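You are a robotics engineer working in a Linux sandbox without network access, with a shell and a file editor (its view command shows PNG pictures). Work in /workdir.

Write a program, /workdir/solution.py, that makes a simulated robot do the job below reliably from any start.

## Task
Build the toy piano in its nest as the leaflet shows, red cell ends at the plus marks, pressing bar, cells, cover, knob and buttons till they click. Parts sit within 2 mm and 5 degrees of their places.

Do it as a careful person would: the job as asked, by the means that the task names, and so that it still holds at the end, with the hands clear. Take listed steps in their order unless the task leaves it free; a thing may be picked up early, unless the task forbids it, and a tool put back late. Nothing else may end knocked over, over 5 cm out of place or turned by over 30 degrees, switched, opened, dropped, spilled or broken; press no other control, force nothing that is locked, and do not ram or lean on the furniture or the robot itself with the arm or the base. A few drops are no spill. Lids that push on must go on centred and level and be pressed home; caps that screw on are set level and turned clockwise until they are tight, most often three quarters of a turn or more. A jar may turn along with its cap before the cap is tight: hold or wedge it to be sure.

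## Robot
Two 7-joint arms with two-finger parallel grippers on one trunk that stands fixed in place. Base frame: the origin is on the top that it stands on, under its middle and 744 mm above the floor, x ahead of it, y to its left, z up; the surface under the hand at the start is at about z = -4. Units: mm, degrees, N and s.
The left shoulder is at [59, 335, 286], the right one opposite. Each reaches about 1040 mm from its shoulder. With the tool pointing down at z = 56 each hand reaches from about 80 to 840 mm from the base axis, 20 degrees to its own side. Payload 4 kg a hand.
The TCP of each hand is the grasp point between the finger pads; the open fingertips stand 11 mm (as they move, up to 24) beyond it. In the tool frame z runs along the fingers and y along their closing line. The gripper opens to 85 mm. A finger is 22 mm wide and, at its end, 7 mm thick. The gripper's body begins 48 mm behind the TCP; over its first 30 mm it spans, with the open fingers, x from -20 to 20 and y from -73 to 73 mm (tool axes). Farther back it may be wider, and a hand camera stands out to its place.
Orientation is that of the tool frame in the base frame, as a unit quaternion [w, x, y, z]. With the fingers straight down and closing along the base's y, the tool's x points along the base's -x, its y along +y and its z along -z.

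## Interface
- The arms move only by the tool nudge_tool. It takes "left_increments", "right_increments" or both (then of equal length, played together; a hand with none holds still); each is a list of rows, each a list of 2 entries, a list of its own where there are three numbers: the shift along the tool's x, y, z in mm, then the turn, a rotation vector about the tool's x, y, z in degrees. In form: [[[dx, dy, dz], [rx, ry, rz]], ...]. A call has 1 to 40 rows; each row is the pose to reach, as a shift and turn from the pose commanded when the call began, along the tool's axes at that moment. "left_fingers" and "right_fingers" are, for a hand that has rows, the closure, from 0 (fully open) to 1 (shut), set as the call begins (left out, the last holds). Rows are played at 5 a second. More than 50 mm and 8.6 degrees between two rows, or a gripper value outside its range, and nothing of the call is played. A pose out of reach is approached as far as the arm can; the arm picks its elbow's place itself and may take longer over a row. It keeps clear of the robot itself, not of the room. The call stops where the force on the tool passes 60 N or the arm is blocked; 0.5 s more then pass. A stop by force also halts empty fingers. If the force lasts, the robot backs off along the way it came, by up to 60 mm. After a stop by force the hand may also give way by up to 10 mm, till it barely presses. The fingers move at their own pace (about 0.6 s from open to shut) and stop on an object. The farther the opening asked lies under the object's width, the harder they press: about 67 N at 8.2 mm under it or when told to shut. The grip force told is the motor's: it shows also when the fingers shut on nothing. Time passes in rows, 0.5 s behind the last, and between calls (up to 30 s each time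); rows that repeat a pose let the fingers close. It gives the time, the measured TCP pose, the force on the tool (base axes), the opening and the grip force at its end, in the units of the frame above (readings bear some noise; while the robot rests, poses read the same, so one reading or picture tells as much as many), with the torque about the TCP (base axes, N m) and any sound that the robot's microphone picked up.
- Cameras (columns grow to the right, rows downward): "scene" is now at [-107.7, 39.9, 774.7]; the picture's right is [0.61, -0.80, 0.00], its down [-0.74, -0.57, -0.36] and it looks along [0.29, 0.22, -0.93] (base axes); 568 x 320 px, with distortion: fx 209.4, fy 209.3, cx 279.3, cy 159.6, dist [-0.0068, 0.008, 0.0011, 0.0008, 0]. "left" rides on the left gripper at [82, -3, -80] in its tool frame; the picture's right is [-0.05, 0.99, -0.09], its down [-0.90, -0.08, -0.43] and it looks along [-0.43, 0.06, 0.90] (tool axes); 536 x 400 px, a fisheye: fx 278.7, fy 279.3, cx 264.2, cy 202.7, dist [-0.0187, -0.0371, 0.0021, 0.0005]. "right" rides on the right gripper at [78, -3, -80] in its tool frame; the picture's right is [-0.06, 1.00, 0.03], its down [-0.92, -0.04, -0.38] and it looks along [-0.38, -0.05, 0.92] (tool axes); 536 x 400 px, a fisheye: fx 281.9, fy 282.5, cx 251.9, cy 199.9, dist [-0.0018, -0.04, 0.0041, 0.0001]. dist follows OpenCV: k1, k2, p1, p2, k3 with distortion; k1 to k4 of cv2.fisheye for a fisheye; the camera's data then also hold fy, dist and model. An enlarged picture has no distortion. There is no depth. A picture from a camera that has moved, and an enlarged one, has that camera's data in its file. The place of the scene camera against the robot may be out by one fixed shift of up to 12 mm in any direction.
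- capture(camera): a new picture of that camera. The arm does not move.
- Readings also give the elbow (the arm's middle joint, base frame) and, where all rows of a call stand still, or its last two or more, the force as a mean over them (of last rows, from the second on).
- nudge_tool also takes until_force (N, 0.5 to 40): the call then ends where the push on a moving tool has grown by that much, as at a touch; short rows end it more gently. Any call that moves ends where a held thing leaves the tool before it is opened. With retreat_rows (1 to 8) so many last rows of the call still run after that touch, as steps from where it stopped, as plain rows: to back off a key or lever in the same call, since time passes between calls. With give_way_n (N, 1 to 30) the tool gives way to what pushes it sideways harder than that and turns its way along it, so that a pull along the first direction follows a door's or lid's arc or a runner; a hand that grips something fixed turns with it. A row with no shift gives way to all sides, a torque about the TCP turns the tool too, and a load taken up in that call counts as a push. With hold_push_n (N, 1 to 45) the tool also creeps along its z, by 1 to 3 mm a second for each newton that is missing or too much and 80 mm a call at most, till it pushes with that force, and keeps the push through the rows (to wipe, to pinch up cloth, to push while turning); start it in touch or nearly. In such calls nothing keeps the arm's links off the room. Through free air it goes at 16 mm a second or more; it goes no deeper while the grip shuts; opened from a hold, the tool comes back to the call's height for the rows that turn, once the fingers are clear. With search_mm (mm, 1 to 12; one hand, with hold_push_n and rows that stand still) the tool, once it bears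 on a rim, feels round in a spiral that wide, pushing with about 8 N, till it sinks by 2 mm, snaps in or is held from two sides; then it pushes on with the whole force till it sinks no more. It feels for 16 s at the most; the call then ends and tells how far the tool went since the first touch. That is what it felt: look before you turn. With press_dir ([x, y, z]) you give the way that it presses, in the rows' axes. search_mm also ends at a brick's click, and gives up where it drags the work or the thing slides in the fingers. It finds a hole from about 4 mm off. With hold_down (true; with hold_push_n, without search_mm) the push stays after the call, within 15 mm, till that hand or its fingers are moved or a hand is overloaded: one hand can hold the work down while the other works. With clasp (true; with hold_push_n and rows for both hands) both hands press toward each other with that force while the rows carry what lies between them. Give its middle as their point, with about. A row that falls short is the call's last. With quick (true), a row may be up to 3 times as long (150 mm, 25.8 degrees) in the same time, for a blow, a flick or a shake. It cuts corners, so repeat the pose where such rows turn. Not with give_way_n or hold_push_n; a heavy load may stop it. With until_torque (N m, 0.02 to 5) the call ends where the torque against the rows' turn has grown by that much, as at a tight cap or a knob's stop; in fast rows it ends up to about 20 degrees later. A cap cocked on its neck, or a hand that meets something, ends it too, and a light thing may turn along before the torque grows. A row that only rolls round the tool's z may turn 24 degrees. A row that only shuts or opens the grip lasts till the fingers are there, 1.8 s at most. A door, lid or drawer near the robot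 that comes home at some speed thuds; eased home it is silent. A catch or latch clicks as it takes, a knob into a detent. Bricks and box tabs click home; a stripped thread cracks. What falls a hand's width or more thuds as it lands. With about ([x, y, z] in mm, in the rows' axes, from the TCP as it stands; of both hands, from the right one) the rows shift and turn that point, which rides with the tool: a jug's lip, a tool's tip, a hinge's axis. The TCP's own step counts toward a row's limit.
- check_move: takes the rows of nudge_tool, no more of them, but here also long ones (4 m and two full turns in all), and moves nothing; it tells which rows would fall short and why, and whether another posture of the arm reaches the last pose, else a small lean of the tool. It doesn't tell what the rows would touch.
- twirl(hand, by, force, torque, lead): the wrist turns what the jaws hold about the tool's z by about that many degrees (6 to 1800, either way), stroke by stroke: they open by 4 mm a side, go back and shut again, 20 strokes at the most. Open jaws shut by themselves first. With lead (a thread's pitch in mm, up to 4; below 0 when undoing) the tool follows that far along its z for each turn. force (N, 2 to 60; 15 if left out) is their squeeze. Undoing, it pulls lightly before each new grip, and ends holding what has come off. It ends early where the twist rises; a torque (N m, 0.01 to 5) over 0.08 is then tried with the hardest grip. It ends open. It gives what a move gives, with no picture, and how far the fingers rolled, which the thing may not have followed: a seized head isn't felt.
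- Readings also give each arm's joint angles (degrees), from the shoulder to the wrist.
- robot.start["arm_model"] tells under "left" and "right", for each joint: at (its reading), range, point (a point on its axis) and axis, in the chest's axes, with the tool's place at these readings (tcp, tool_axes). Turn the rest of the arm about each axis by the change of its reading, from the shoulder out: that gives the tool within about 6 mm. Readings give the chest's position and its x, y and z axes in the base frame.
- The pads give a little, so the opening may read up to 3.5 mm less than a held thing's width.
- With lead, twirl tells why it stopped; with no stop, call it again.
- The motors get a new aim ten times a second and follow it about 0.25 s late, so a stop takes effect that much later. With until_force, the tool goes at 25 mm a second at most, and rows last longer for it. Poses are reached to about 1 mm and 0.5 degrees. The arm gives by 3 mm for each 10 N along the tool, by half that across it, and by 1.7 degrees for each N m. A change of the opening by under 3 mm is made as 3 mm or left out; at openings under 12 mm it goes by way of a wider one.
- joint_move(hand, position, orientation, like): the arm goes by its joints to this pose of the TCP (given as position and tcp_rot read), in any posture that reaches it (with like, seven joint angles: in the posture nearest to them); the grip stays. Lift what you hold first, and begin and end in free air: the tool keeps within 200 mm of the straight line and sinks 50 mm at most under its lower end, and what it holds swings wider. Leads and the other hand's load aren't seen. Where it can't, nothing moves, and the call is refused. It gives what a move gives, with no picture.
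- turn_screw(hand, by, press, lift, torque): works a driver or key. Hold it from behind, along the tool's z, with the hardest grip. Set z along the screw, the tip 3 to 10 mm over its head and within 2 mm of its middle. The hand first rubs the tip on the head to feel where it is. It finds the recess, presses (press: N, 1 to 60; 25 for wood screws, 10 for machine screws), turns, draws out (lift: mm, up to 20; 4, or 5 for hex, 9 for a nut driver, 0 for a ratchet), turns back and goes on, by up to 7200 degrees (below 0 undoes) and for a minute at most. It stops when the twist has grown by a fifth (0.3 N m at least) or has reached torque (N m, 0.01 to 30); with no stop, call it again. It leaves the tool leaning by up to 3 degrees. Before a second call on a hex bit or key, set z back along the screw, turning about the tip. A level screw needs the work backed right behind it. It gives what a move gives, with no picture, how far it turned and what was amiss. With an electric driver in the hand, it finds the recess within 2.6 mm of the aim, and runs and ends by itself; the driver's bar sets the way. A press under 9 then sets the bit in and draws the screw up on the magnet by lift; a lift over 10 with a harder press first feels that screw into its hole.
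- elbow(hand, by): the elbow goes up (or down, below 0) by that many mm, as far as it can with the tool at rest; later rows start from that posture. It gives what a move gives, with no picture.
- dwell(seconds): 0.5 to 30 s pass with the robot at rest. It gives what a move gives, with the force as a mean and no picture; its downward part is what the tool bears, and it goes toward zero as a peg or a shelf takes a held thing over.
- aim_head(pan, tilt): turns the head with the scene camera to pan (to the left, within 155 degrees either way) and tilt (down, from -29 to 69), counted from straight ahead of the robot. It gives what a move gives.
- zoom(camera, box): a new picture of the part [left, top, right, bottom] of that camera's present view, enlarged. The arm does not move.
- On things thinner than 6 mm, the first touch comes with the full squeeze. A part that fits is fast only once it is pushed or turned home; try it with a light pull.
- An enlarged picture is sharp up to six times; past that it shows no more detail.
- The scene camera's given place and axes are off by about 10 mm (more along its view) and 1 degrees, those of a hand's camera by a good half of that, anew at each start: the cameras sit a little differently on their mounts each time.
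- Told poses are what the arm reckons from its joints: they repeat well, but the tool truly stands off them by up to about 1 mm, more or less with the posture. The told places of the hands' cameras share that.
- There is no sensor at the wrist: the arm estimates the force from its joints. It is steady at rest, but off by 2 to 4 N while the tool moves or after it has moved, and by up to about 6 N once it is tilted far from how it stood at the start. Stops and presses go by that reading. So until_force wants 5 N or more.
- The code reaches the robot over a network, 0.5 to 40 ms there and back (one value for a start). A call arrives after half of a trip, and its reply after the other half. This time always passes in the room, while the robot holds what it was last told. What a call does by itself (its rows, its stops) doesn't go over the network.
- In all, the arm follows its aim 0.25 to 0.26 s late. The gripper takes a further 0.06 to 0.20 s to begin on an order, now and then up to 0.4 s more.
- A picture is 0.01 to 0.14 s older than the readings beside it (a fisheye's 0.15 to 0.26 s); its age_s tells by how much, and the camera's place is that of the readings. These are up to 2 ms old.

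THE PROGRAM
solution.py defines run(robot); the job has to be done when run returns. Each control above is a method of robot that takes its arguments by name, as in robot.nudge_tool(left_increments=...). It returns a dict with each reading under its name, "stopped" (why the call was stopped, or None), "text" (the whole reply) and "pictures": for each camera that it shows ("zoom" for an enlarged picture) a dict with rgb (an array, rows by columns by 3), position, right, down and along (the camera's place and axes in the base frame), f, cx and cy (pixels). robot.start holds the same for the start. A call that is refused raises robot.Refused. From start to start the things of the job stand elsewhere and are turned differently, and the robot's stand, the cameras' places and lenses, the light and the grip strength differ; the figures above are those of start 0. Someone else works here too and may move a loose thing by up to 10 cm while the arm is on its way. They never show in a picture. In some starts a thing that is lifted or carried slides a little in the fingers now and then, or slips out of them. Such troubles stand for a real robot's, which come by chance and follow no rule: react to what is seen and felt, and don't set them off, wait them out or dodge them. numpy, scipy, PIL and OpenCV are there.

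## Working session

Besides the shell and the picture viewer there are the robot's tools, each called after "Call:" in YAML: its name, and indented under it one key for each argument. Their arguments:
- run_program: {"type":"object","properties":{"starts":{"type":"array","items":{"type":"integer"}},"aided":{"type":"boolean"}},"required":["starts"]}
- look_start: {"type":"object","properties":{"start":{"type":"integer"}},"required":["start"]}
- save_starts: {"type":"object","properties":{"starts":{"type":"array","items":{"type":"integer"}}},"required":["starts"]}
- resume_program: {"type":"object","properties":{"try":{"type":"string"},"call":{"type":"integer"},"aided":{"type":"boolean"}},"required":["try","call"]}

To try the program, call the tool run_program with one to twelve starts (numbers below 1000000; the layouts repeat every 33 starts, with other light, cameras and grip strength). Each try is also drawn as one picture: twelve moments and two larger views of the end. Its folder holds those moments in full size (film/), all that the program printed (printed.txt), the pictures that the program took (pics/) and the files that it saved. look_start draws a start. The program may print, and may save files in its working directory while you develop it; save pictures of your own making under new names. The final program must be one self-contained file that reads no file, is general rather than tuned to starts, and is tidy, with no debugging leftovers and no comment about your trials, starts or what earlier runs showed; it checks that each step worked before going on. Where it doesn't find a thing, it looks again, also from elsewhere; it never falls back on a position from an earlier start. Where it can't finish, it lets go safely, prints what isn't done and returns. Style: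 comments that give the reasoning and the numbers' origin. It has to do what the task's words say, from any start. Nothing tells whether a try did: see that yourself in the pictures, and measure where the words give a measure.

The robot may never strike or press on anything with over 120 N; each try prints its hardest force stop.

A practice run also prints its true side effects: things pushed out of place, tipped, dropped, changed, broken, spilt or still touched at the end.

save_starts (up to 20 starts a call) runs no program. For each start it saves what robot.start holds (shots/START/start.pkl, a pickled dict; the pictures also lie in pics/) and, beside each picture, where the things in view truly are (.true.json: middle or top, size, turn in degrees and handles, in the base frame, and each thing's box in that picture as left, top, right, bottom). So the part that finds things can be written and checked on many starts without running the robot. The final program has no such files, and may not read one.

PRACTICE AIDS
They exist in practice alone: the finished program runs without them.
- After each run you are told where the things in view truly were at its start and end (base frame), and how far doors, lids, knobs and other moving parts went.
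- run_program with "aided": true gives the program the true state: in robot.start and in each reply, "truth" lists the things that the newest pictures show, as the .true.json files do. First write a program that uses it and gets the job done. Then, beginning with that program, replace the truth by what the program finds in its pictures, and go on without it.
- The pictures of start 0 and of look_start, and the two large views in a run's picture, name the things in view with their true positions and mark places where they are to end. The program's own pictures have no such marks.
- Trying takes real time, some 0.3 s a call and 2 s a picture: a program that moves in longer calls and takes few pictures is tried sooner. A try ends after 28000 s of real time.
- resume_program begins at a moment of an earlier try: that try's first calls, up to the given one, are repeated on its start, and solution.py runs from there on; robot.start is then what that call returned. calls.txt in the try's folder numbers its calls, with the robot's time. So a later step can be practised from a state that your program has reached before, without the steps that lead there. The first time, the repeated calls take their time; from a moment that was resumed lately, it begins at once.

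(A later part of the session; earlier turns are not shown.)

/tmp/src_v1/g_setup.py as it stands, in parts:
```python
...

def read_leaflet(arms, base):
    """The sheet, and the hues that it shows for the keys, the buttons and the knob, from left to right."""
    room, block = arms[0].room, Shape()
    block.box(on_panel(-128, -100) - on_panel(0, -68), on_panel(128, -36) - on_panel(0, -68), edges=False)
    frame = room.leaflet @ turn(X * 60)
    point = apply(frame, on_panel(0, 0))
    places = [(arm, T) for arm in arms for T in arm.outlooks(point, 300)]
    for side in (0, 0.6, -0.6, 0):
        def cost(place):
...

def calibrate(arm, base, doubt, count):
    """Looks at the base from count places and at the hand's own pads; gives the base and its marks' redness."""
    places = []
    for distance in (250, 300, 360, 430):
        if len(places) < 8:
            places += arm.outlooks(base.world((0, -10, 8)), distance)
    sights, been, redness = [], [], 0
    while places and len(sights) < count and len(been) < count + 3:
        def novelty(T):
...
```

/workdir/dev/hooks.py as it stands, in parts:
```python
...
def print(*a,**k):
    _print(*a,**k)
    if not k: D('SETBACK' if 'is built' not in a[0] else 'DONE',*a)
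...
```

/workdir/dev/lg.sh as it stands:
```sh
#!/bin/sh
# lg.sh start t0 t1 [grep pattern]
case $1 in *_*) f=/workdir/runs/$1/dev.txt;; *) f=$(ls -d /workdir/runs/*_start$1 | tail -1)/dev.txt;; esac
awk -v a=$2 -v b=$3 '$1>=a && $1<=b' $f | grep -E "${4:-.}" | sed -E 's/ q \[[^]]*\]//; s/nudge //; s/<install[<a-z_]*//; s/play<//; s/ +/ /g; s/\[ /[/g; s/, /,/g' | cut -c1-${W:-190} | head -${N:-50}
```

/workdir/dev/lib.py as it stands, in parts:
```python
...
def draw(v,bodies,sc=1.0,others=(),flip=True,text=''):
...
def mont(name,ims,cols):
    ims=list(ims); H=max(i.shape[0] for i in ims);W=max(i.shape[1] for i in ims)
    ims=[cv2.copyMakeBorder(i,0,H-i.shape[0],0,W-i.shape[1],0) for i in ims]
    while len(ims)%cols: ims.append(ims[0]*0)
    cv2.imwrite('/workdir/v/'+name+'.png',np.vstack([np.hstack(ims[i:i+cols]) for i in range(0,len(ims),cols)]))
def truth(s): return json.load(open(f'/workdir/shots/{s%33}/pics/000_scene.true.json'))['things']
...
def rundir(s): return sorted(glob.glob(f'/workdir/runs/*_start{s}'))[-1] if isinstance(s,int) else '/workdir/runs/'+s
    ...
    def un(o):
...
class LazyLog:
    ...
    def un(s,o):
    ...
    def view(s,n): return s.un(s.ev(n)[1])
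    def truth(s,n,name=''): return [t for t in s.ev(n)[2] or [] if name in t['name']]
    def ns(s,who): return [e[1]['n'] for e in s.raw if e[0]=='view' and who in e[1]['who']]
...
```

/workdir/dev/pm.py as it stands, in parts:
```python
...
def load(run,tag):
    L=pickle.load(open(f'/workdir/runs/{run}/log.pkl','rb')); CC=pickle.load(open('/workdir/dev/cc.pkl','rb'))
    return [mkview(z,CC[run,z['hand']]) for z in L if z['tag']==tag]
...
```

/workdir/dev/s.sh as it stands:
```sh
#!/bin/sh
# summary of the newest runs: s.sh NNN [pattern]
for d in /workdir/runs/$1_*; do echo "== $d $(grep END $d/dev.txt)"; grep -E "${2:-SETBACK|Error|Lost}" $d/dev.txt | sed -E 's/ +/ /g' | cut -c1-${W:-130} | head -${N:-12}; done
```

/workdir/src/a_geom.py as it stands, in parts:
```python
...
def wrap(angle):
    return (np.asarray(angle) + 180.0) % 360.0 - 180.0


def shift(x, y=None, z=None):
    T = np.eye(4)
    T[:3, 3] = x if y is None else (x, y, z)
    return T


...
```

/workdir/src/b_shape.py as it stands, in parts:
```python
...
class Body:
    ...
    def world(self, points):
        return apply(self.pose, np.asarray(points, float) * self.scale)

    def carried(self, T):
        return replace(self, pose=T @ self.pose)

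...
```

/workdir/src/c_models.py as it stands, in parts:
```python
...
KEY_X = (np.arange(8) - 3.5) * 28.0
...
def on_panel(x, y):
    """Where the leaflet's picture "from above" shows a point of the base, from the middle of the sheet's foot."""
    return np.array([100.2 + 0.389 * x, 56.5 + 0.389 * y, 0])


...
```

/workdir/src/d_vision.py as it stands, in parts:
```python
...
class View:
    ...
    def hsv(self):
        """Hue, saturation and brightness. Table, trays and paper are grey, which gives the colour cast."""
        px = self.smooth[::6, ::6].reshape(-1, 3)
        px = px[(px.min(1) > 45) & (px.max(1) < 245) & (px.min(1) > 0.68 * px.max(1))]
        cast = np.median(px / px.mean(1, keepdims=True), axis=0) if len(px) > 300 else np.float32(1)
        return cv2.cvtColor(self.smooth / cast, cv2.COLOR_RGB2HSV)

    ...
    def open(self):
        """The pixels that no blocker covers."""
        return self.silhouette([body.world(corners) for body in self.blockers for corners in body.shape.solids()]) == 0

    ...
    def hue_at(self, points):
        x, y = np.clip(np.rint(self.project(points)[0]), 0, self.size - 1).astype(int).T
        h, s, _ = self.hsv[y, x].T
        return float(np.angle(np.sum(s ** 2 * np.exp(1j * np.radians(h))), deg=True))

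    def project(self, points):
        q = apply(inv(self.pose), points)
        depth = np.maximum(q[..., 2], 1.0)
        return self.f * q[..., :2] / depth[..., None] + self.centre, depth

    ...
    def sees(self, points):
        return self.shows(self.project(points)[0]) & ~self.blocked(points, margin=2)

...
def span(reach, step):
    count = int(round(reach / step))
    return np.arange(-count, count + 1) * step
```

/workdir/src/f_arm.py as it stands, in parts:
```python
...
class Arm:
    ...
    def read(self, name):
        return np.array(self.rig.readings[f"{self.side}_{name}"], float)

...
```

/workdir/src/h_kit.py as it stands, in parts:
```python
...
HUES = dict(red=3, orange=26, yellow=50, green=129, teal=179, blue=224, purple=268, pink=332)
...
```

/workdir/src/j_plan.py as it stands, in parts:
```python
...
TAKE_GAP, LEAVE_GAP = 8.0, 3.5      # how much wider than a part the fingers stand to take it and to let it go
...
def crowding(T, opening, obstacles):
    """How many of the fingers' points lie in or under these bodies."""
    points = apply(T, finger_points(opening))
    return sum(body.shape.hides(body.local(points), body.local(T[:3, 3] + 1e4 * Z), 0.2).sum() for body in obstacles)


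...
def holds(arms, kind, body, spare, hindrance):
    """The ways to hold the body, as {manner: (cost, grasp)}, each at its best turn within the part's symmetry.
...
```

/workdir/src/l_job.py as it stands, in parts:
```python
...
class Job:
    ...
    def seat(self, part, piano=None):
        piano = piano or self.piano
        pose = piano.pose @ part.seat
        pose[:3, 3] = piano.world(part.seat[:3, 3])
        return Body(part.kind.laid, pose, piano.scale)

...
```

```bash
cd /workdir; W=150 N=60 dev/lg.sh 016_start33 0 800 "TRY|SETB|PLAN|spot.*(strip|orange key)|FALLEN|PARTS"; cat dev/f.py | head -40
```

```text
 54.4 spot 10 dome strip 0.68[462 285] 0.60[462 285]
 75.5 spot 13 orange key 0.68[267 574]
 75.5 spot 13 dome strip 0.69[461 286] 0.63[461 286]
 92.9 spot 14 orange key 0.78[265 574]
 104.5 spot 16 dome strip 0.42[460 288]
 110.3 spot 17 dome strip 0.61[461 285] 0.27[465 257]
 110.3 PARTS ['contact board','dome strip','red key','orange key','yellow key','green key','teal key','blue key','purple key','pink key','key bar','sp
 110.3 TRY ck43 contact board 
 128.4 spot 18 dome strip 0.81[464 286] 0.37[467 258]
 128.4 PLAN contact board [412.87 282.97 9.54] tilt 1 right Grip [14 0] 22 0 0 30 
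 160.5 TRY ck71 dome strip 
 164.3 spot 28 dome strip 0.78[462 286] 0.29[469 230]
 164.3 spot 28 dome strip 0.78[462 286]
 164.3 PLAN dome strip [462.23 285.78 11.06] tilt 0 left Grip [0 0] 16 0 0 6 ('ASIDE',array([310. ,-25. ,-2.99]))
 207.3 TRY ck88 dome strip 
 223.0 spot 30 dome strip 0.27[310 -25]
 223.0 SETBACK dome strip: it is not where it was thought to be
 223.0 TRY ck94 dome strip 
 228.0 spot 32 dome strip 0.28[308 -26]
 246.5 spot 36 dome strip 0.26[303 -26]
 343.6 SETBACK dome strip: it is not where it was thought to be
 343.6 TRY ck138 dome strip 
 461.1 spot 68 dome strip 0.26[309 101] 0.29[361 107] 0.37[109 -53] 0.26[233 -13] 0.24[351 -51] 0.24[345 -5] 0.22[131 -123] 0.22[131 -127]
 465.5 spot 69 dome strip 0.33[310 108] 0.34[398 228] 0.32[106 -46] 0.28[236 -6] 0.29[370 116] 0.34[502 266] 0.23[216 52] 0.29[510 218]
 469.5 spot 70 dome strip 0.37[105 -39] 0.31[89 9] 0.22[125 -107] 0.22[213 57] 0.25[231 -5] 0.23[303 3]
 474.1 spot 71 dome strip 0.42[115 -79] 0.37[97 -23] 0.26[123 -113] 0.23[-41 -191] 0.23[-33 -269]
 478.6 spot 72 dome strip 0.32[311 103] 0.29[369 111] 0.24[239 -9] 0.23[355 -37]
 484.5 spot 73 dome strip 0.34[388 312] 0.27[254 424] 0.24[368 570] 0.23[184 476] 0.21[390 410]
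 488.4 spot 74 dome strip 0.28[268 742] 0.31[92 636] 0.22[186 486] 0.21[96 638]
 494.1 spot 75 dome strip 0.33[303 740] 0.28[387 592] 0.23[683 568] 0.27[373 544] 0.21[677 616] 0.21[681 552] 0.24[607 454] 0.21[689 520]
 499.2 spot 76 dome strip 0.37[497 294] 0.28[507 224] 0.27[497 276] 0.26[489 340] 0.32[395 270]
 504.6 spot 77 dome strip 0.39[85 633] 0.34[89 635] 0.28[103 699] 0.33[75 589] 0.23[-131 567] 0.24[99 839] 0.22[-139 637] 0.23[17 829]
 515.3 spot 78 dome strip 0.27[742 84] 0.27[662 146] 0.27[738 90] 0.25[748 20] 0.24[744 22] 0.22[526 -18] 0.22[744 -6] 0.24[660 226]
 525.8 spot 79 dome strip 0.25[114 372] 0.26[228 -6] 0.33[296 -26]
 536.3 spot 80 dome strip 0.33[285 744] 0.27[221 762] 0.23[379 584] 0.23[305 868] 0.23[235 860] 0.21[299 736]
 545.2 spot 81 dome strip 0.24[507 -225] 0.23[361 -55] 0.22[489 -441] 0.21[405 -451]
 548.7 spot 82 dome strip 0.40[114 -71] 0.34[94 -7]
 557.2 spot 83 dome strip 0.30[388 312] 0.30[254 422] 0.27[186 474] 0.25[166 286] 0.23[378 574]
 570.8 FALLEN #122 dome strip [86,85,84] sc 0.03 n 1040 [114.33 -68.8 12.38] up [0. 0.42 -0.91] cpu 8 []
 570.8 spot 87 dome strip 0.41[105 -53] 0.37[293 -27] 0.30[125 -117] 0.26[-43 -149] 0.27[115 -75] 0.30[293 -29] 0.27[105 -45] 0.20[-51 -83]
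 570.8 SETBACK dome strip: it is not where it was thought to be
 570.8 TRY ck225 dome strip astray
 582.3 spot 88 dome strip 0.29[302 101] 0.27[490 277] 0.33[394 221] 0.30[356 107] 0.26[232 -17] 0.30[494 297] 0.22[496 225]
 586.0 spot 89 dome strip 0.35[110 -54] 0.28[238 -18] 0.27[366 106] 0.24[220 34] 0.27[310 10] 0.23[354 -50] 0.26[412 114]
 589.5 spot 90 dome strip 0.43[504 258] 0.39[498 310] 0.31[312 100] 0.32[512 214] 0.29[362 108] 0.33[496 310]
 593.1 spot 91 dome strip 0.39[502 282] 0.37[492 346] 0.31[314 110] 0.34[404 220]
 596.5 spot 92 dome strip 0.31[311 114] 0.38[503 266] 0.26[509 220] 0.29[371 122] 0.34[399 224] 0.33[391 300] 0.28[287 438]
 600.9 spot 93 dome strip 0.31[317 105] 0.31[377 113] 0.28[245 -11] 0.36[505 261] 0.26[513 203] 0.25[321 -3] 0.25[241 -11]
 610.1 spot 94 dome strip 0.25[347 414] 0.29[255 750] 0.33[95 642] 0.27[249 430] 0.23[325 730]
 614.5 spot 95 dome strip 0.35[271 750] 0.27[337 732] 0.23[305 736] 0.23[259 750] 0.25[209 766]
 618.8 spot 96 dome strip 0.32[261 749] 0.25[327 731] 0.24[281 739]
 622.6 spot 97 dome strip 0.23[271 740] 0.30[251 424] 0.33[385 312]
 629.7 spot 98 dome strip 0.40[106 -52] 0.32[126 -116] 0.34[298 -36] 0.23[-42 -162] 0.32[86 10] 0.27[306 102] 0.26[300 42]
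 634.5 spot 99 dome strip 0.24[328 -8] 0.24[512 -220] 0.33[510 258] 0.24[518 198]
 640.2 spot 100 dome strip 0.45[504 288] 0.35[518 364] 0.32[502 286] 0.33[492 352] 0.31[398 312] 0.29[628 438]
 645.7 spot 101 dome strip 0.38[88 649] 0.33[92 649] 0.32[244 755] 0.27[148 857] 0.33[72 585] 0.29[108 715] 0.25[90 851] 0.27[38 845]
 655.6 spot 102 dome strip 0.41[102 -43] 0.36[122 -107] 0.30[304 107] 0.24[-44 -165]
 660.5 spot 103 dome strip 0.41[109 -58] 0.34[89 6] 0.32[129 -124] 0.23[-31 -202] 0.21[55 -420] 0.26[117 -74]
 664.7 spot 104 dome strip 0.41[507 261] 0.31[323 107] 0.30[381 115] 0.29[515 195] 0.29[505 263]
 674.1 spot 105 dome strip 0.26[514 1005] 0.26[420 889] 0.25[350 881] 0.24[380 615] 0.24[656 793] 0.22[386 655]
# f.py run cols scale item... ; item = fN (fit, all views) | fN.k (k-th view) | vN (view)
exec(open('/workdir/dev/lib.py').read())
s=sys.argv[1]; L=LazyLog(int(s) if s.isdigit() else s); ims=[]; sc=float(sys.argv[3])
for it in sys.argv[4:]:
    if it[0]=='v': ims.append(draw(L.view(int(it[1:])),[],sc,text=it))
    else:
        n,*k=map(int,it[1:].split('.')); _,a,r,who=L[n]
        for i,v in enumerate(a['views']):
            if not k or i in k: ims.append(draw(v,[r],sc,a['others'],text=f'{it} v{v.n} {r.score:.2f}'))
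mont('a',ims,int(sys.argv[2]))
```

```bash
cd /workdir && cat dev/lib.py | head -70; python dev/f.py 016_start33 3 1 v13 v14 v30; sed -n '/def hsv/,/def project/p' src/d_vision.py
```

```text
import glob,pickle,sys,time,json
exec(''.join(open(f).read() for f in sorted(glob.glob('/workdir/src/*.py'))))
np.set_printoptions(suppress=True,linewidth=170,precision=2)
def draw(v,bodies,sc=1.0,others=(),flip=True,text=''):
    im=cv2.resize(v.rgb[:,:,::-1],None,fx=sc,fy=sc,interpolation=cv2.INTER_CUBIC if sc>=1 else cv2.INTER_AREA)
    for b in bodies:
        e=visible_edges(b,v,others)
        if len(e.index)<1: continue
        find_edges(e,1); m,w=nearest_edges(e,np.zeros(len(e.uv)),.2)
        for u,k in zip(e.uv,w): cv2.circle(im,tuple(int(round(((x+.5)*sc-.5)*8)) for x in u),5,(0,255,0) if k>.15 else (0,0,255),-1,cv2.LINE_AA,3)
    if flip: im=im[::-1,::-1].copy()
    cv2.putText(im,text,(3,14),0,0.5,(0,255,255),1); return im
def mont(name,ims,cols):
    ims=list(ims); H=max(i.shape[0] for i in ims);W=max(i.shape[1] for i in ims)
    ims=[cv2.copyMakeBorder(i,0,H-i.shape[0],0,W-i.shape[1],0) for i in ims]
    while len(ims)%cols: ims.append(ims[0]*0)
    cv2.imwrite('/workdir/v/'+name+'.png',np.vstack([np.hstack(ims[i:i+cols]) for i in range(0,len(ims),cols)]))
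def truth(s): return json.load(open(f'/workdir/shots/{s%33}/pics/000_scene.true.json'))['things']
SC=np.load('/workdir/dev/scales.npy')
def rundir(s): return sorted(glob.glob(f'/workdir/runs/*_start{s}'))[-1] if isinstance(s,int) else '/workdir/runs/'+s
def loadlog(s):
    memo={}
    def un(o):
        if isinstance(o,dict):
            if '__c' not in o: return {k:un(v) for k,v in o.items()}
            if id(o) not in memo:
                d={k:un(v) for k,v in o.items() if k!='__c'}
                if o['__c']=='View':
                    x=View(dict(rgb=cv2.imdecode(np.frombuffer(d.pop('rgb'),np.uint8),1),f=d['f'],cx=d['centre'][0],cy=d['centre'][1]),d['pose'],d['blockers'])
                else: x=object.__new__(globals()[o['__c']])
                x.__dict__.update(d); memo[id(o)]=x
            return memo[id(o)]
        if isinstance(o,(list,tuple)): return [un(v) for v in o]
        return o
    raw=pickle.load(open(rundir(s)+'/log.pkl','rb')); return un(raw)
def views(L,who=''): return [e[1] for e in L if e[0]=='view' and who in e[1].who]
class LazyLog:
    def __init__(s,r): s.raw=pickle.load(open(rundir(r)+'/log.pkl','rb')); s.memo={}
    def un(s,o):
        if isinstance(o,dict):
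            if '__c' not in o: return {k:s.un(v) for k,v in o.items()}
            if id(o) not in s.memo:
                d={k:s.un(v) for k,v in o.items() if k!='__c'}
                if o['__c']=='View': x=View(dict(rgb=cv2.imdecode(np.frombuffer(d.pop('rgb'),np.uint8),1),f=d['f'],cx=d['centre'][0],cy=d['centre'][1]),d['pose'],d['blockers'])
                else: x=object.__new__(globals()[o['__c']])
                x.__dict__.update(d); s.memo[id(o)]=x
            return s.memo[id(o)]
        if isinstance(o,(list,tuple)): return [s.un(v) for v in o]
        return o
    def __getitem__(s,i): return s.un(s.raw[i])
    def ev(s,n): return [e for e in s.raw if e[0]=='view' and e[1]['n']==n][0]
    def view(s,n): return s.un(s.ev(n)[1])
    def truth(s,n,name=''): return [t for t in s.ev(n)[2] or [] if name in t['name']]
    def ns(s,who): return [e[1]['n'] for e in s.raw if e[0]=='view' and who in e[1]['who']]
    @property
    def base(s): return s.un([e for e in s.raw if e[0]=='base'][0][1])
    def hsv(self):
        """Hue, saturation and brightness. Table, trays and paper are grey, which gives the colour cast."""
        px = self.smooth[::6, ::6].reshape(-1, 3)
        px = px[(px.min(1) > 45) & (px.max(1) < 245) & (px.min(1) > 0.68 * px.max(1))]
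        cast = np.median(px / px.mean(1, keepdims=True), axis=0) if len(px) > 300 else np.float32(1)
        return cv2.cvtColor(self.smooth / cast, cv2.COLOR_RGB2HSV)

    @cached_property
    def open(self):
        """The pixels that no blocker covers."""
        return self.silhouette([body.world(corners) for body in self.blockers for corners in body.shape.solids()]) == 0

    @cached_property
    def steps(self):
        """The pixels on sharp edges; shadows and the table's grain are softer."""
        return cv2.Canny(cv2.GaussianBlur(self.rgb, (0, 0), 1.0), 30, 60, L2gradient=True) > 0

    @cached_property
    def grain(self):
        """The step, in grey levels a pixel, that grain alone seldom reaches. A third of any picture is plain."""
        slopes = np.linalg.norm(self.smooth[::4, 2:] - self.smooth[::4, :-2], axis=2) / 2
        return max(2.2, 2.8 * np.percentile(slopes, 35))

    @cached_property
    def edge_distances(self):
        """For normals in steps of 22.5 degrees, how many pixels away the nearest edge with such a normal is."""
        slopes = cv2.Sobel(self.smooth, -1, 1, 0) + 1j * cv2.Sobel(self.smooth, -1, 0, 1)
        doubled = np.angle(np.sum(slopes ** 2, axis=2), deg=True)
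        edges = cv2.Canny(np.uint8(self.smooth), 6 * self.grain, 12 * self.grain, L2gradient=True) > 0
        return np.array([cv2.distanceTransform(np.uint8(~edges | (np.abs(wrap(doubled - 45 * k)) > 45)), cv2.DIST_L2, 3)
                         for k in range(8)])

    def silhouette(self, solids):
        mask = np.zeros(self.rgb.shape[:2], np.uint8)
        for corners in solids:
            uv, depth = self.project(corners)
            if depth.min() > 1:
                cv2.fillConvexPoly(mask, cv2.convexHull(np.rint(uv).astype(np.int32)), 1)
        return mask

    def chroma(self):
        """From 0 to 1, how surely each pixel is coloured; in the dark, grain alone gives some saturation."""
        return np.clip((self.hsv[..., 1] - 0.15 - 8 / (self.hsv[..., 2] + 1)) / 0.12, 0, 1)

    def tint(self, hue):
        """From 0 to 1, how surely each pixel has that hue. The kit's colours lie at least 23 degrees apart."""
        return np.clip((20 - np.abs(wrap(self.hsv[..., 0] - hue))) / 6, 0, 1) * self.chroma()

    def darkness(self):
        return -np.log(self.hsv[..., 2] + 15)

    def hue_at(self, points):
        x, y = np.clip(np.rint(self.project(points)[0]), 0, self.size - 1).astype(int).T
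        h, s, _ = self.hsv[y, x].T
        return float(np.angle(np.sum(s ** 2 * np.exp(1j * np.radians(h))), deg=True))

    def project(self, points):
```

View /workdir/v/a.png

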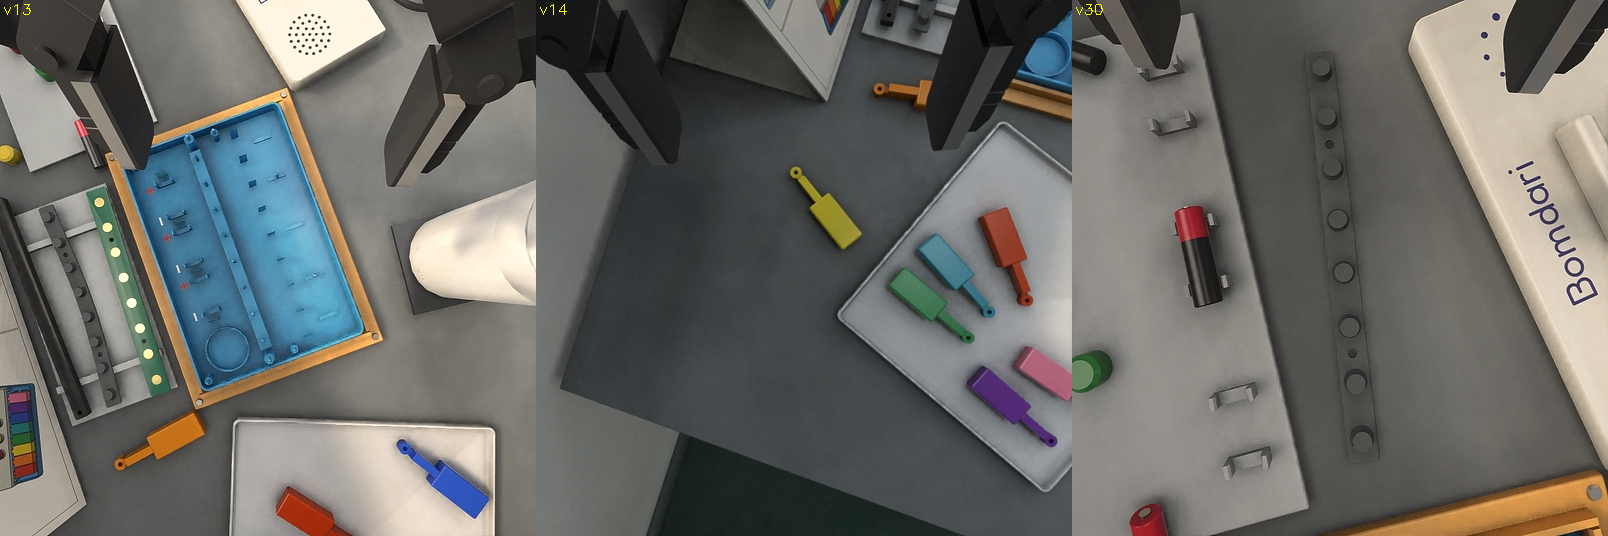

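```bash
cd /workdir && cat > dev/t6.py <<'EOF'
# hue of every key and button in survey/inspect views, by truth
exec(open('/workdir/dev/lib.py').read())
for r in sys.argv[1:]:
    r=r.split('/')[-1]
    try: L=LazyLog(r)
    except Exception as e: continue
    H={}
    for n in (L.ns('survey')+L.ns('look_from'))[:40]:
        v=L.view(n)
        for t in L.truth(n):
            nm=t['name']
            if 'piano key' in nm or 'button' in nm or 'knob' in nm:
                c=np.array(t['centre'],float)
                if not v.sees(c[None])[0]: continue
                x,y=np.rint(v.project(c)[0]).astype(int); k=int(max(3,7*v.f/v.project(c)[1]))
                p=v.hsv[max(y-k,0):y+k,max(x-k,0):x+k].reshape(-1,3); p=p[p[:,1]>0.3]
                if len(p)>10: H.setdefault(nm,[]).append(np.median(wrap(p[:,0]-HUES.get(nm.split()[0],268))))
        L.memo={}
    print(r.ljust(12),' '.join('%s %3.0f±%1.0f'%(k[:2],np.median(H[k]),np.percentile(np.abs(H[k]-np.median(H[k])),80)) if k in H else k[:2]+'   -  ' for k in [c+' piano key' for c in HUES]+[c+' tune button' for c in('red','yellow','green')]+['volume knob']))
EOF
python dev/t6.py runs/016_* runs/012_start[57] runs/009_* runs/008_*
```

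```text
016_start11  re   1±0 or   0±2 ye   1±4 gr  -3±3 te   1±1 bl   0±3 pu   6±2 pi   5±4 re   -   ye   -   gr   -   vo   -  
016_start12  re -10±1 or  -6±3 ye  -2±6 gr -13±3 te -11±1 bl  -7±2 pu  -2±2 pi  -9±5 re   -   ye   -   gr   -   vo   -  
016_start19  re   4±0 or   1±0 ye  -2±2 gr   1±1 te   5±1 bl   2±1 pu   5±3 pi   8±4 re   -   ye   -   gr   -   vo   -  
016_start2   re  -6±0 or  -6±2 ye  -6±1 gr  -7±2 te  -4±1 bl  -2±2 pu  -1±4 pi   0±2 re   -   ye   -   gr   -   vo   -  
016_start22  re  -7±0 or  -9±1 ye  13±2 gr  -9±1 te  -7±1 bl  -5±1 pu   2±0 pi  -2±1 re   -   ye   -   gr   -   vo   -  
016_start33  re   9±1 or   4±2 ye   4±1 gr  10±1 te  13±1 bl   3±2 pu   6±1 pi  13±1 re   -   ye   -   gr   -   vo   -  
016_start4   re  -3±1 or  -0±3 ye  -1±3 gr  -3±1 te  -6±4 bl  -5±2 pu   2±4 pi  -0±12 re   -   ye   -   gr   -   vo   -  
016_start8   re  -6±1 or  -5±2 ye  -4±3 gr  -8±3 te  -4±1 bl  -2±3 pu   1±2 pi  -1±4 re   -   ye   -   gr   -   vo   -  
012_start7   re  -9±1 or -10±2 ye  -4±1 gr  -7±2 te  -9±0 bl  -6±0 pu  -4±1 pi  -6±1 re   -   ye   -   gr   -   vo   -  
009_start1   re   -   or   -   ye   -   gr   -   te   -   bl   -   pu   -   pi   -   re   -   ye   -   gr   -   vo   -  
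009_start16  re   -   or   -   ye   -   gr   -   te   -   bl   -   pu   -   pi   -   re   -   ye   -   gr   -   vo   -  
009_start24  re   -   or   -   ye   -   gr   -   te   -   bl   -   pu   -   pi   -   re   -   ye   -   gr   -   vo   -  Traceback (most recent call last):
  File "/workdir/dev/t6.py", line 8, in <module>
    for n in (L.ns('survey')+L.ns('look_from'))[:40]:
              ~~~~^^^^^^^^^^
  File "<string>", line 54, in ns
KeyError: 0
```

```bash
cd /workdir && sed -n '/^def blueness/,/^def base_outline/p;/^def redness/,$p' src/g_setup.py && cat > dev/t7.py <<'EOF'
exec(open('/workdir/dev/lib.py').read())
for r in sys.argv[1:]:
    r=r.split('/')[-1]; L=LazyLog(r); b=L.base
    fl=b.world([(x,y,0) for x in span(110,10) for y in (-85,-60,-25,20)]); ne=b.world([(x,y,-2) for x in span(130,10) for y in (-113,88)]+[(x,y,-2) for x in (-141,141) for y in span(80,10)])
    vs=[L.view(n) for n in L.ns('calibrate')]
    lf=[e for i,e in enumerate(L.raw) if e[0]=='fit' and 'read_leaflet' in e[3]][-1]; lf=L.un(lf); v=lf[1]['views'][0]
    print(r.ljust(12),'base',np.round([v.hue_at(fl) for v in vs]).astype(int)%360,'nest %.0f'%np.median([v.hue_at(ne) for v in vs]),'leaf',np.round([wrap(v.hue_at(lf[2].world([on_panel(x+a,-75+c) for a in(-4,0,4) for c in (-8,0,8)]))-h) for x,h in zip(KEY_X,HUES.values())]))
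EOF
python dev/t7.py runs/016_* runs/012_start7
```

```text
def blueness(view):
    r, g, b = view.smooth.transpose(2, 0, 1)
    return np.clip((b - r) / (b + r + 10) * 10 - 1, 0, 1) * (g > r)


def base_outline(view, guess, reach, yaws, scales):
def redness_of_marks(view, base):
    """For each cell's place, how much redder its right mark is than its left: plus is red, minus is white."""
    points = base.world([(x + g * MARK_X + d, MARK_Y, 0) for x in CELL_X for g in (-1, 1) for d in (-2, 0, 2)])
    r, g, _ = sample(view.smooth, view.project(points)[0]).T
    redness = ((r - g) / (r + g + 10)).reshape(3, 2, 3).mean(2)
    return (redness[:, 1] - redness[:, 0]) * view.sees(points).reshape(3, 6).all(1)


def read_leaflet(arms, base):
    """The sheet, and the hues that it shows for the keys, the buttons and the knob, from left to right."""
    room, block = arms[0].room, Shape()
    block.box(on_panel(-128, -100) - on_panel(0, -68), on_panel(128, -36) - on_panel(0, -68), edges=False)
    frame = room.leaflet @ turn(X * 60)
    point = apply(frame, on_panel(0, 0))
    places = [(arm, T) for arm in arms for T in arm.outlooks(point, 300)]
    for side in (0, 0.6, -0.6, 0):
        def cost(place):
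            askew = np.linalg.norm(unit((place[1] @ place[0].mount)[:3, 3] - point) - unit(frame[:3, 2] + side * frame[:3, 0]))
            return 60 * askew + place[0].effort(place[1])

        arm, T = places.pop(int(np.argmin([cost(place) for place in places])))
        with suppress(Setback):
            arm.travel(T, WIDE)
            view = arm.look(around(point, 125))
            level = view.carried(inv(frame))
            # The row of keys is the one solid block of strong colour on the sheet's lower part.
            plan = Plan(level, 0, on_panel(0, -68), 130, 1)
            layers = [(plan.sources(np.clip(view.hsv[..., 1] / 0.15 - 2, 0, 1), 0.08), block.solids())]
            row = max((match_outline(plan, layers, Body(block, shift(on_panel(0, -68)), scale), 60, [0])[0]
                       for scale in 1 + span(0.14, 0.02)), key=lambda body: body.score)
            sheet = Body(leaflet_shape(), shift(row.world(-on_panel(0, -68))), row.scale)
            sheet = fit(sheet, [level], (5, 5, 0, 1, 2, 2, 0.03), widths=(1.5, 1, 0.6, 0.5),
                        search=(span(6, 1), span(5, 1), 0, 0, 0, span(1.5, 0.5), span(0.04, 0.01))).carried(frame)
            if sheet.score > 0.7:
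                sheet = rescaled(sheet, view, sheet.scale * (view.eye[2] - room.table) / (view.eye[2] - sheet.pose[2, 3]))
                spots = [(x, -68) for x in KEY_X] + [(x, -14) for x in SOCKET_X] + [(94, 27)]
                if view.sees(sheet.world([on_panel(*spot) for spot in spots])).all():
                    return sheet, [view.hue_at(sheet.world(around(on_panel(*spot), 1.2))) for spot in spots]
    raise Setback("the leaflet cannot be read")


def calibrate(arm, base, doubt, count):
    """Looks at the base from count places and at the hand's own pads; gives the base and its marks' redness."""
    places = []
    for distance in (250, 300, 360, 430):
        if len(places) < 8:
            places += arm.outlooks(base.world((0, -10, 8)), distance)
    sights, been, redness = [], [], 0
    while places and len(sights) < count and len(been) < count + 3:
        def novelty(T):
            gaps = [gap(T @ arm.mount, U @ arm.mount) for U in been]
            return min([min(d, 200) + min(angle, 110) for d, angle in gaps], default=0) - 3 * arm.effort(T)

        been.append(places.pop(int(np.argmax([novelty(T) for T in places]))))
        with suppress(Setback):
            arm.travel(been[-1], WIDE)
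            view = arm.look(around(base.world((0, -10, 8)), 150))
            seen = base_from_hand(view, base.pose)
            if seen.score > 0.62 and seen.count > 600:
                sights.append((view.pose @ inv(arm.correction), seen.carried(inv(view.pose))))
                redness += redness_of_marks(view, seen)
    if len(sights) < count - 1:
        raise Setback(f"the {arm.side} camera does not make out the base")
    arm.correction, _ = solve_mount(arm, base, doubt, sights, [])
    # Views from above hardly tell how far back along the fingers the camera sits; the pads do.
    pads = []
    for opening in (70, 48, 59, 80):
        if len(pads) < 2:
            arm.grip(opening)
            view = arm.look(around(arm.pose[:3, 3], opening / 2 + 25))
            hand = view.blockers.pop()
            for reach, step, widths in ((12, 1.5, (2, 1)), (3, 0.5, (0.6, 0.3, 0.2))):
                hand = fit(hand, [view], (9, 9, 9, 0, 0, 0, 0), search=[span(reach, step)] * 3 + [0] * 4, widths=widths)
            if hand.score > 0.75:
                pads.append((inv(view.pose) @ hand.pose)[:3, 3])
    arm.correction, base = solve_mount(arm, base, doubt, sights, pads)
    return replace(base, shape=base_shape()), redness


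016_start11  base [203 203 201 201 202 201 204 205 205] nest -155 leaf [ 6. -0.  2.  9. 11.  6.  1. 11.]
016_start12  base [207 206 205 206 206 206 207 208 207] nest 45 leaf [ 4. -2.  0.  5.  8.  4. -1.  9.]
016_start19  base [202 200 201 200 200 199 201 203 202] nest 42 leaf [ 4. -2. -0.  3.  9.  5.  0. 10.]
016_start2   base [205 204 204 203 203 203 203 203 203] nest -155 leaf [-13. -14.  -8.  -9.  -8.  -4.  -7.  -5.]
016_start22  base [203 202 203 202 204 201 203 203 205] nest -156 leaf [-1. -6. -4. -2.  1.  2. -1.  6.]
016_start33  base [203 202 202 203 203 202 204 204 204] nest 37 leaf [ 1. -5. -3.  3.  6.  3. -2.  6.]
016_start4   base [197 197 197 197 195 197 198 199 200] nest 41 leaf [-11. -13.  -8.  -4.  -5.  -3.  -8.  -4.]
016_start8   base [210 211 210 211 212 209 214 214 214] nest 31 leaf [-5. -9. -7. -6. -5. -1. -0.  6.]
012_start7   base [198 197 195 194 193 196 197 197 195] nest 74 leaf [ 3. -3. -1.  5.  7.  3. -2.  9.]
```

```bash
cd /workdir && cat >> dev/lib.py <<'EOF'
def loadck(r,n):
    u=pickle.Unpickler(open(rundir(r)+'/ck%d.pkl'%n,'rb')); u.persistent_load=lambda k: None if k=='robot' else globals()[k]
    return u.load()
EOF
cat > dev/t8.py <<'EOF'
exec(open('/workdir/dev/lib.py').read())
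job=loadck('016_start33',71); part=job.parts[1]; kind=part.kind; body=job.table.sightings[part.looks][0]
start=holds(job.arms,kind,body,TAKE_GAP,lambda T,o:0)
for f in (0,40):
  end=holds(job.arms,kind,job.seat(part).carried(shift(Z*kind.drop)),LEAVE_GAP,lambda T,o:f*np.sqrt(crowding(T,o,[job.piano])))
  for d in (start,end): print([(m.arm.side[0],m.tilt,round(c[0])) for m,c in d.items()])
EOF
python dev/t8.py; W=170 N=40 dev/lg.sh 016_start33 680 1000 "TRY|SETB|PLAN|FALLEN|take"
```

```text
[('l', 0, 3), ('l', 10, 6), ('r', 10, 4), ('l', -10, 18), ('r', -10, 16), ('l', 20, 13), ('r', 20, 10), ('l', -20, 33), ('r', -20, 30), ('l', 30, 26), ('r', 30, 22), ('l', 40, 45), ('r', 40, 40), ('l', 50, 71), ('r', 50, 62)]
[('r', 0, 0), ('r', 10, 2), ('r', -10, 15), ('r', 20, 10), ('r', -20, 30), ('l', 30, 43), ('r', 30, 32), ('l', 40, 65), ('r', 40, 50), ('l', 50, 91)]
[('l', 0, 3), ('l', 10, 6), ('r', 10, 4), ('l', -10, 18), ('r', -10, 16), ('l', 20, 13), ('r', 20, 10), ('l', -20, 33), ('r', -20, 30), ('l', 30, 26), ('r', 30, 22), ('l', 40, 45), ('r', 40, 40), ('l', 50, 71), ('r', 50, 62)]
[('r', 0, 0), ('r', 10, 72), ('r', -10, 84), ('r', 20, 79), ('r', -20, 99), ('l', 30, 112), ('r', 30, 102), ('l', 40, 135), ('r', 40, 119), ('l', 50, 160)]
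 696.4 FALLEN #153 dome strip [110,109,108] sc 0.15 n 328 [295.57 122.04 -3.53] up [0. 0.52 -0.85] cpu 8 []
 696.4 SETBACK dome strip: it is not where it was thought to be
 696.4 TRY ck277 dome strip astray
 836.5 FALLEN #185 dome strip [135,134,133] sc 0.81 n 2230 [310.21 -25.1 -0.04] up [0. 0.04 1. ] cpu 9 [([310.0,-25.0,1.0],0)]
 836.5 PLAN dome strip [310.21 -25.1 -0.04] tilt 2 right Grip [0 0] 16 0 0 6 
 857.8 c335 r fly<travel<take 13 p [422.0,-354.2,179.9] F [2.1,-0.3,-2.0] o 24.8 0.0 
 861.0 c336 r fly<travel<take 13 p [312.8,-25.1,76.0] F [1.0,0.6,-1.1] o 24.8 0.0 
 863.5 c337 r move<feel<take 10 {'until_force': 8} p [311.8,-25.5,39.5] F [0.4,1.6,-2.1] o 24.8 0.1 
 863.5 view 136 right take<advance
 863.5 fit#187 take<advance [135,134,133,136] sc 0.88 n 2886 d [-0.01 0.06 -0.04] [-0. -0. -0.] s 1.023
 863.5 fit#188 take<advance [135,134,133,136] sc 0.88 n 2888 d [-0.02 0.02 0.06] [-0.04 -0.14 0.04] curl [0]
 863.5 fit#189 take<advance [136] sc 0.91 n 658 d [-0.2 0.33 -0.18] [-0.07 -0.12 -0.05] s 1.023
 866.1 c339 r move<feel<take 5 {'until_force': 8} p [311.1,-25.6,28.2] F [0.5,-0.6,-3.3] o 24.8 0.0 
 867.6 c340 r move<feel<take 6 {'until_force': 8} p [310.7,-26.0,20.8] F [0.2,0.0,-0.3] o 24.4 0.1 STOP stopped in row 5 (right hand): the force on the tool changed by as
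 868.8 c341 r move<take<advance 3 p [310.8,-25.8,20.8] F [-0.1,-0.3,1.5] o 24.4 0.0 
 870.1 c342 r grip<close_on<take 3 p [311.9,-25.6,20.9] F [2.7,1.0,4.0] o 16.4 13.5 
 891.8 TRY ck360 red key 
 905.6 PLAN red key [266.63 573.51 6.4 ] tilt 1 left Grip [0 -22] 8.1 270 10 30 
 908.8 c365 l fly<travel<take 8 p [248.4,591.0,74.6] F [-1.3,0.0,-0.5] o 16.8 0.2 
 910.8 c366 l move<feel<take 7 {'until_force': 8} p [248.2,591.8,54.5] F [-0.7,-0.3,-0.2] o 16.8 0.0 
 910.8 view 146 left take<advance
 910.8 fit#207 take<advance [145,146] sc 0.89 n 609 d [-0.05 0.05 0.77] [0. 0. -0.] s 1.023
 910.8 fit#208 best_fit<best_fit<take [145,146] sc 0.90 n 575 d [-0.05 -0.06 0.68] [1.38 0.32 -0.02] s 1.023
 910.8 fit#209 take<advance [146] sc 0.91 n 334 d [-0.11 0.02 -0.03] [-0.01 0.18 0.01] s 1.023
 912.4 c368 l move<feel<take 5 {'until_force': 8} p [248.9,591.1,44.1] F [-0.7,0.5,0.2] o 16.8 0.0 
 914.4 c369 l move<feel<take 7 {'until_force': 8} p [248.8,591.4,30.4] F [-0.4,-0.3,-0.1] o 16.8 0.1 
 915.7 c370 l grip<close_on<take 3 p [248.9,591.5,30.5] F [-0.5,-0.1,0.1] o 8.0 27.8 
 937.9 TRY ck388 orange key 
 977.8 FALLEN #234 orange key [164,163,162] sc 0.93 n 585 [237.27 361.27 27.53] up [-0.01 0.01 1. ] cpu 4 [([237.0,361.0,27.0],1)]
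 977.8 SETBACK orange key: it is not where it was thought to be
 977.8 TRY ck410 orange key astray
```

```bash
cd /workdir && N=14 W=150 dev/s.sh 016 "FALLEN" | sed -E 's/FALLEN //; s/cpu [0-9]+ //'
```

```text
== /workdir/runs/016_start11 1322.3 END views 241
 878.6 #346 cell 3 [172, 171, 170] sc 0.60 n 172 [345.52 316.4 15.38] up [-0.16 0. 0.99] [([343.0, 353.0, 17.0], 5), ([347.0, 301.0, 16.0
 905.4 #354 cell 3 [176, 175, 174] sc 0.98 n 139 [346.9 301.77 15.67] up [0.01 0. 1. ] [([344.0, 354.0, 17.0], 5), ([347.0, 301.0, 16.0],
 916.2 #359 cell 3 [180, 179, 178] sc 0.00 n 0 [346.54 301.31 15.6 ] up [-0.01 0. 1. ] [([344.0, 354.0, 17.0], 5), ([347.0, 301.0, 16.0],
1024.1 #381 cell 3 [201, 200, 199] sc 0.89 n 602 [325.63 83.58 1.4 ] up [-0. 0. 1.] [([325.0, 84.0, 2.0], 68)]
== /workdir/runs/016_start12 1735.4 END views 267
 626.2 #203 blue key [100, 99, 98] sc 0.92 n 972 [483.8 626.85 -1.46] up [-0.01 -0. 1. ] [([484.0, 626.0, -1.0], 0)]
 657.2 #211 blue key [104, 103, 102] sc 0.93 n 972 [483.37 627.13 -1.72] up [-0.01 -0. 1. ] [([484.0, 627.0, -1.0], 0)]
 714.6 #219 blue key [108, 107, 106] sc 0.88 n 1018 [ 234.96 -126. -1.67] up [ 0.01 -0. 1. ] [([235.0, -126.0, -1.0], 0)]
 869.4 #267 pink key [132, 131, 130] sc 0.84 n 1052 [253.11 410.38 32.83] up [0.99 0.08 0.14] [([253.0, 410.0, 33.0], 82)]
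 945.3 #275 pink key [136, 135, 134] sc 0.89 n 993 [285.39 -99.1 -1.49] up [-0.01 -0. 1. ] [([285.0, -99.0, -1.0], 0)]
1313.3 #406 cell 3 [195, 194, 193] sc 0.84 n 167 [286.56 283.15 13.72] up [-0. 0. 1.] [([287.0, 283.0, 13.0], 2), ([283.0, 336.0, 13.0], 
1350.4 #416 cell 3 [204, 203, 202] sc 0.94 n 246 [282.31 336.71 13.84] up [ 0.01 -0. 1. ] [([287.0, 283.0, 13.0], 2), ([283.0, 336.0, 13.
1475.8 #441 cell 3 [228, 227, 226] sc 0.86 n 606 [283.13 101.91 -1.54] up [-0. -0. 1.] [([283.0, 102.0, -1.0], 19)]
== /workdir/runs/016_start19  969.6 END views 196
== /workdir/runs/016_start2 1233.1 END views 217
 285.8 #85 red key [44, 43, 42] sc 0.78 n 980 [231.55 329.25 6.78] up [-0. 0.02 -1. ] [([232.0, 330.0, 7.0], 179)]
 368.6 #93 red key [48, 47, 46] sc 0.86 n 978 [535.29 324.68 2.69] up [-0. -0. 1.] [([536.0, 325.0, 3.0], 0)]
1016.1 #362 cover [182, 181, 180] sc 0.94 n 2775 [323. -99.23 45.8 ] up [-0. -0.01 1. ] [([323.0, -99.0, 46.0], 0)]
== /workdir/runs/016_start22 1000.8 END views 189
== /workdir/runs/016_start33 1708.3 END views 264
 570.8 #122 dome strip [86, 85, 84] sc 0.03 n 1040 [114.33 -68.8 12.38] up [ 0. 0.42 -0.91] []
 696.4 #153 dome strip [110, 109, 108] sc 0.15 n 328 [295.57 122.04 -3.53] up [ 0. 0.52 -0.85] []
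 836.5 #185 dome strip [135, 134, 133] sc 0.81 n 2230 [310.21 -25.1 -0.04] up [0. 0.04 1. ] [([310.0, -25.0, 1.0], 0)]
 977.8 #234 orange key [164, 163, 162] sc 0.93 n 585 [237.27 361.27 27.53] up [-0.01 0.01 1. ] [([237.0, 361.0, 27.0], 1)]
1127.7 #257 orange key [186, 185, 184] sc 0.73 n 641 [237.24 361.45 27.7 ] up [-0.02 0.01 1. ] [([237.0, 361.0, 27.0], 1)]
1264.6 #282 orange key [210, 209, 208] sc 0.51 n 816 [333.68 130.95 18.9 ] up [-0.82 0. -0.57] []
1292.8 #290 orange key [214, 213, 212] sc 0.48 n 784 [336.02 131.87 19.59] up [ 0.88 -0.03 -0.48] []
1316.0 #298 orange key [218, 217, 216] sc 0.53 n 718 [336.49 130.81 21.04] up [ 0.83 -0.17 -0.53] []
1357.2 #306 orange key [222, 221, 220] sc 0.53 n 400 [343.08 129.16 1.71] up [-0.99 -0.04 0.13] []
1391.9 #314 orange key [226, 225, 224] sc 0.46 n 406 [338.77 129.18 1.75] up [-0.98 -0.02 0.21] []
1423.8 #322 orange key [230, 229, 228] sc 0.53 n 395 [342.44 129.52 1.61] up [-0.98 -0.02 0.2 ] []
1462.3 #330 orange key [234, 233, 232] sc 0.63 n 122 [351.6 136.22 -3.38] up [ 0.12 -0.11 0.99] []
1490.8 #338 orange key [238, 237, 236] sc 0.75 n 71 [352.89 136.62 -7.55] up [ 0.43 -0.22 -0.88] []
1517.3 #346 orange key [242, 241, 240] sc 0.72 n 130 [351.43 135.43 -3.39] up [-0.08 -0.2 0.98] []
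== /workdir/runs/016_start4 1007.2 END views 197
== /workdir/runs/016_start8 1559.8 END views 288
 203.6 #68 dome strip [32, 31, 30] sc 0.80 n 2191 [332.75 -0.83 -5.75] up [0. 0.02 1. ] [([333.0, -1.0, -4.0], 0)]
1001.8 #335 key bar [208, 207, 206] sc 0.82 n 1176 [548.08 345.91 8.54] up [-0. -0.03 1. ] [([549.0, 346.0, 8.0], 0)]
1413.4 #485 green button [274, 273, 272] sc 0.00 n 429 [491.38 65.95 19.72] up [ 0.35 0.11 -0.93] []
1429.5 #490 green button [278, 277, 276] sc 0.80 n 403 [398.5 165.28 -2.56] up [-0.01 0.02 -1. ] []
1505.9 #498 green button [282, 281, 280] sc 0.77 n 599 [335.42 -0.93 -1.38] up [0.01 0. 1. ] []
```

```bash
cd /workdir; W=170 N=26 dev/lg.sh 016_start11 0 900 "(spot|PLAN|SETB).*(cell|bar)"; echo; W=170 N=22 dev/lg.sh 016_start8 0 1010 "(spot|PLAN|SETB).*(bar)"
```

```text
 53.9 spot 10 cell 1 0.89[379 15] 0.21[325 84]
 60.3 spot 11 cell 1 0.46[408 -133] 0.72[376 18] 0.58[328 82]
 106.8 spot 18 cell 1 0.62[379 13]
 110.8 spot 19 cell 1 0.58[379 15]
 110.8 spot 19 key bar 0.47[513 318] 0.21[514 314] 0.42[513 319]
 572.7 SETBACK key bar: it is not where it was thought to be
 577.0 spot 124 cell 1 0.31[377 12]
 577.0 spot 124 key bar 0.94[511 324] 0.33[513 322]
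 580.7 spot 125 key bar 0.40[511 323]
 580.7 PLAN key bar [510.79 322.2 12.16] tilt 3 left Grip [0 0] 14 0 10 45 
 652.1 spot 140 cell 1 0.89[378 16]
 652.1 spot 140 cell 1 0.90[378 15]
 652.1 PLAN cell 1 [377.82 15.99 10.04] tilt 1 left Grip [0 0] 14.3 0 10 35 
 693.5 SETBACK cell 2: it is not where it was thought to be
 696.7 spot 148 cell 2 0.87[408 -134]
 696.7 spot 148 cell 2 0.87[408 -134]
 696.7 PLAN cell 2 [407.93 -134.21 5.77] tilt 11 right Grip [0 0] 14.3 180 0 30 
 731.1 spot 154 cell 3 0.67[352 301] 0.67[349 356]
 734.3 spot 155 cell 3 0.54[353 305] 0.53[353 305]
 737.9 spot 156 cell 3 0.22[325 86]
 741.3 spot 157 cell 3 0.68[350 301] 0.71[347 356]
 757.5 spot 159 cell 3 0.58[350 312] 0.59[350 312]
 765.5 spot 160 cell 3 0.79[347 299] 0.59[346 321]
 765.5 spot 160 cell 3 0.81[347 299] 0.60[346 321]
 765.5 PLAN cell 3 [345.53 321.96 13.58] tilt 3 left Grip [0 0] 14.3 0 10 35 
 775.2 SETBACK cell 3: the fingers closed to 18.7 mm with 55 N on a part 14.0 mm wide

 123.0 spot 18 key bar 0.95[548 345] 0.75[548 344]
 568.0 SETBACK key bar: it is not where it was thought to be
 572.3 spot 124 key bar 0.27[420 344]
 594.7 spot 129 key bar 0.92[547 346] 0.27[554 344]
 598.6 SETBACK key bar: it is not where it was thought to be
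 614.6 spot 135 key bar 0.22[415 391]
 618.2 spot 136 key bar 0.34[418 343] 0.23[420 280]
 621.6 spot 137 key bar 0.34[548 344]
 621.6 spot 138 key bar 0.44[547 345]
 621.6 SETBACK key bar: it is not where it was thought to be
 625.7 spot 139 key bar 0.24[417 376]
 629.2 spot 140 key bar 0.38[418 346]
 632.7 spot 141 key bar 0.48[548 346] 0.27[551 346]
 636.9 spot 142 key bar 0.20[415 386]
 644.3 spot 144 key bar 0.25[418 345]
 647.9 spot 145 key bar 0.81[547 346] 0.23[553 345]
 741.2 SETBACK key bar: it is not where it was thought to be
 745.8 spot 163 key bar 0.20[418 382] 0.96[548 345] 0.24[552 344]
 868.3 spot 182 key bar 0.33[548 344]
 868.3 SETBACK key bar: it is not where it was thought to be
1001.8 spot 208 key bar 0.42[432 353] 0.33[562 361] 0.38[430 419] 0.33[558 353] 0.26[558 339] 0.31[432 315] 0.28[556 297] 0.22[556 371]
1001.8 PLAN key bar [548.08 345.91 8.54] tilt 2 left Grip [0 0] 14 0 0 44 
```

```bash
cd /workdir && cat > /tmp/m.py <<'EOF'
exec(open('/workdir/dev/lib.py').read())
ims=[]
for r,ns in (('016_start8',(123,130,138)),('016_start11',(125,147,156))):
    L=LazyLog(r); ims+=[draw(L.view(n),[],0.8,text=r[4:]+' v%d '%n+L.view(n).who[:24]) for n in ns]
mont('a',ims,3)
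EOF
python /tmp/m.py; W=120 dev/lg.sh 016_start11 680 697 "view|SETB"
```

```text
 693.5 view 146 right look_from<inspect<advance
 693.5 view 147 right look_about<settle<inspect
 693.5 SETBACK cell 2: it is not where it was thought to be
 696.7 view 148 right look_from<inspect<advance
```

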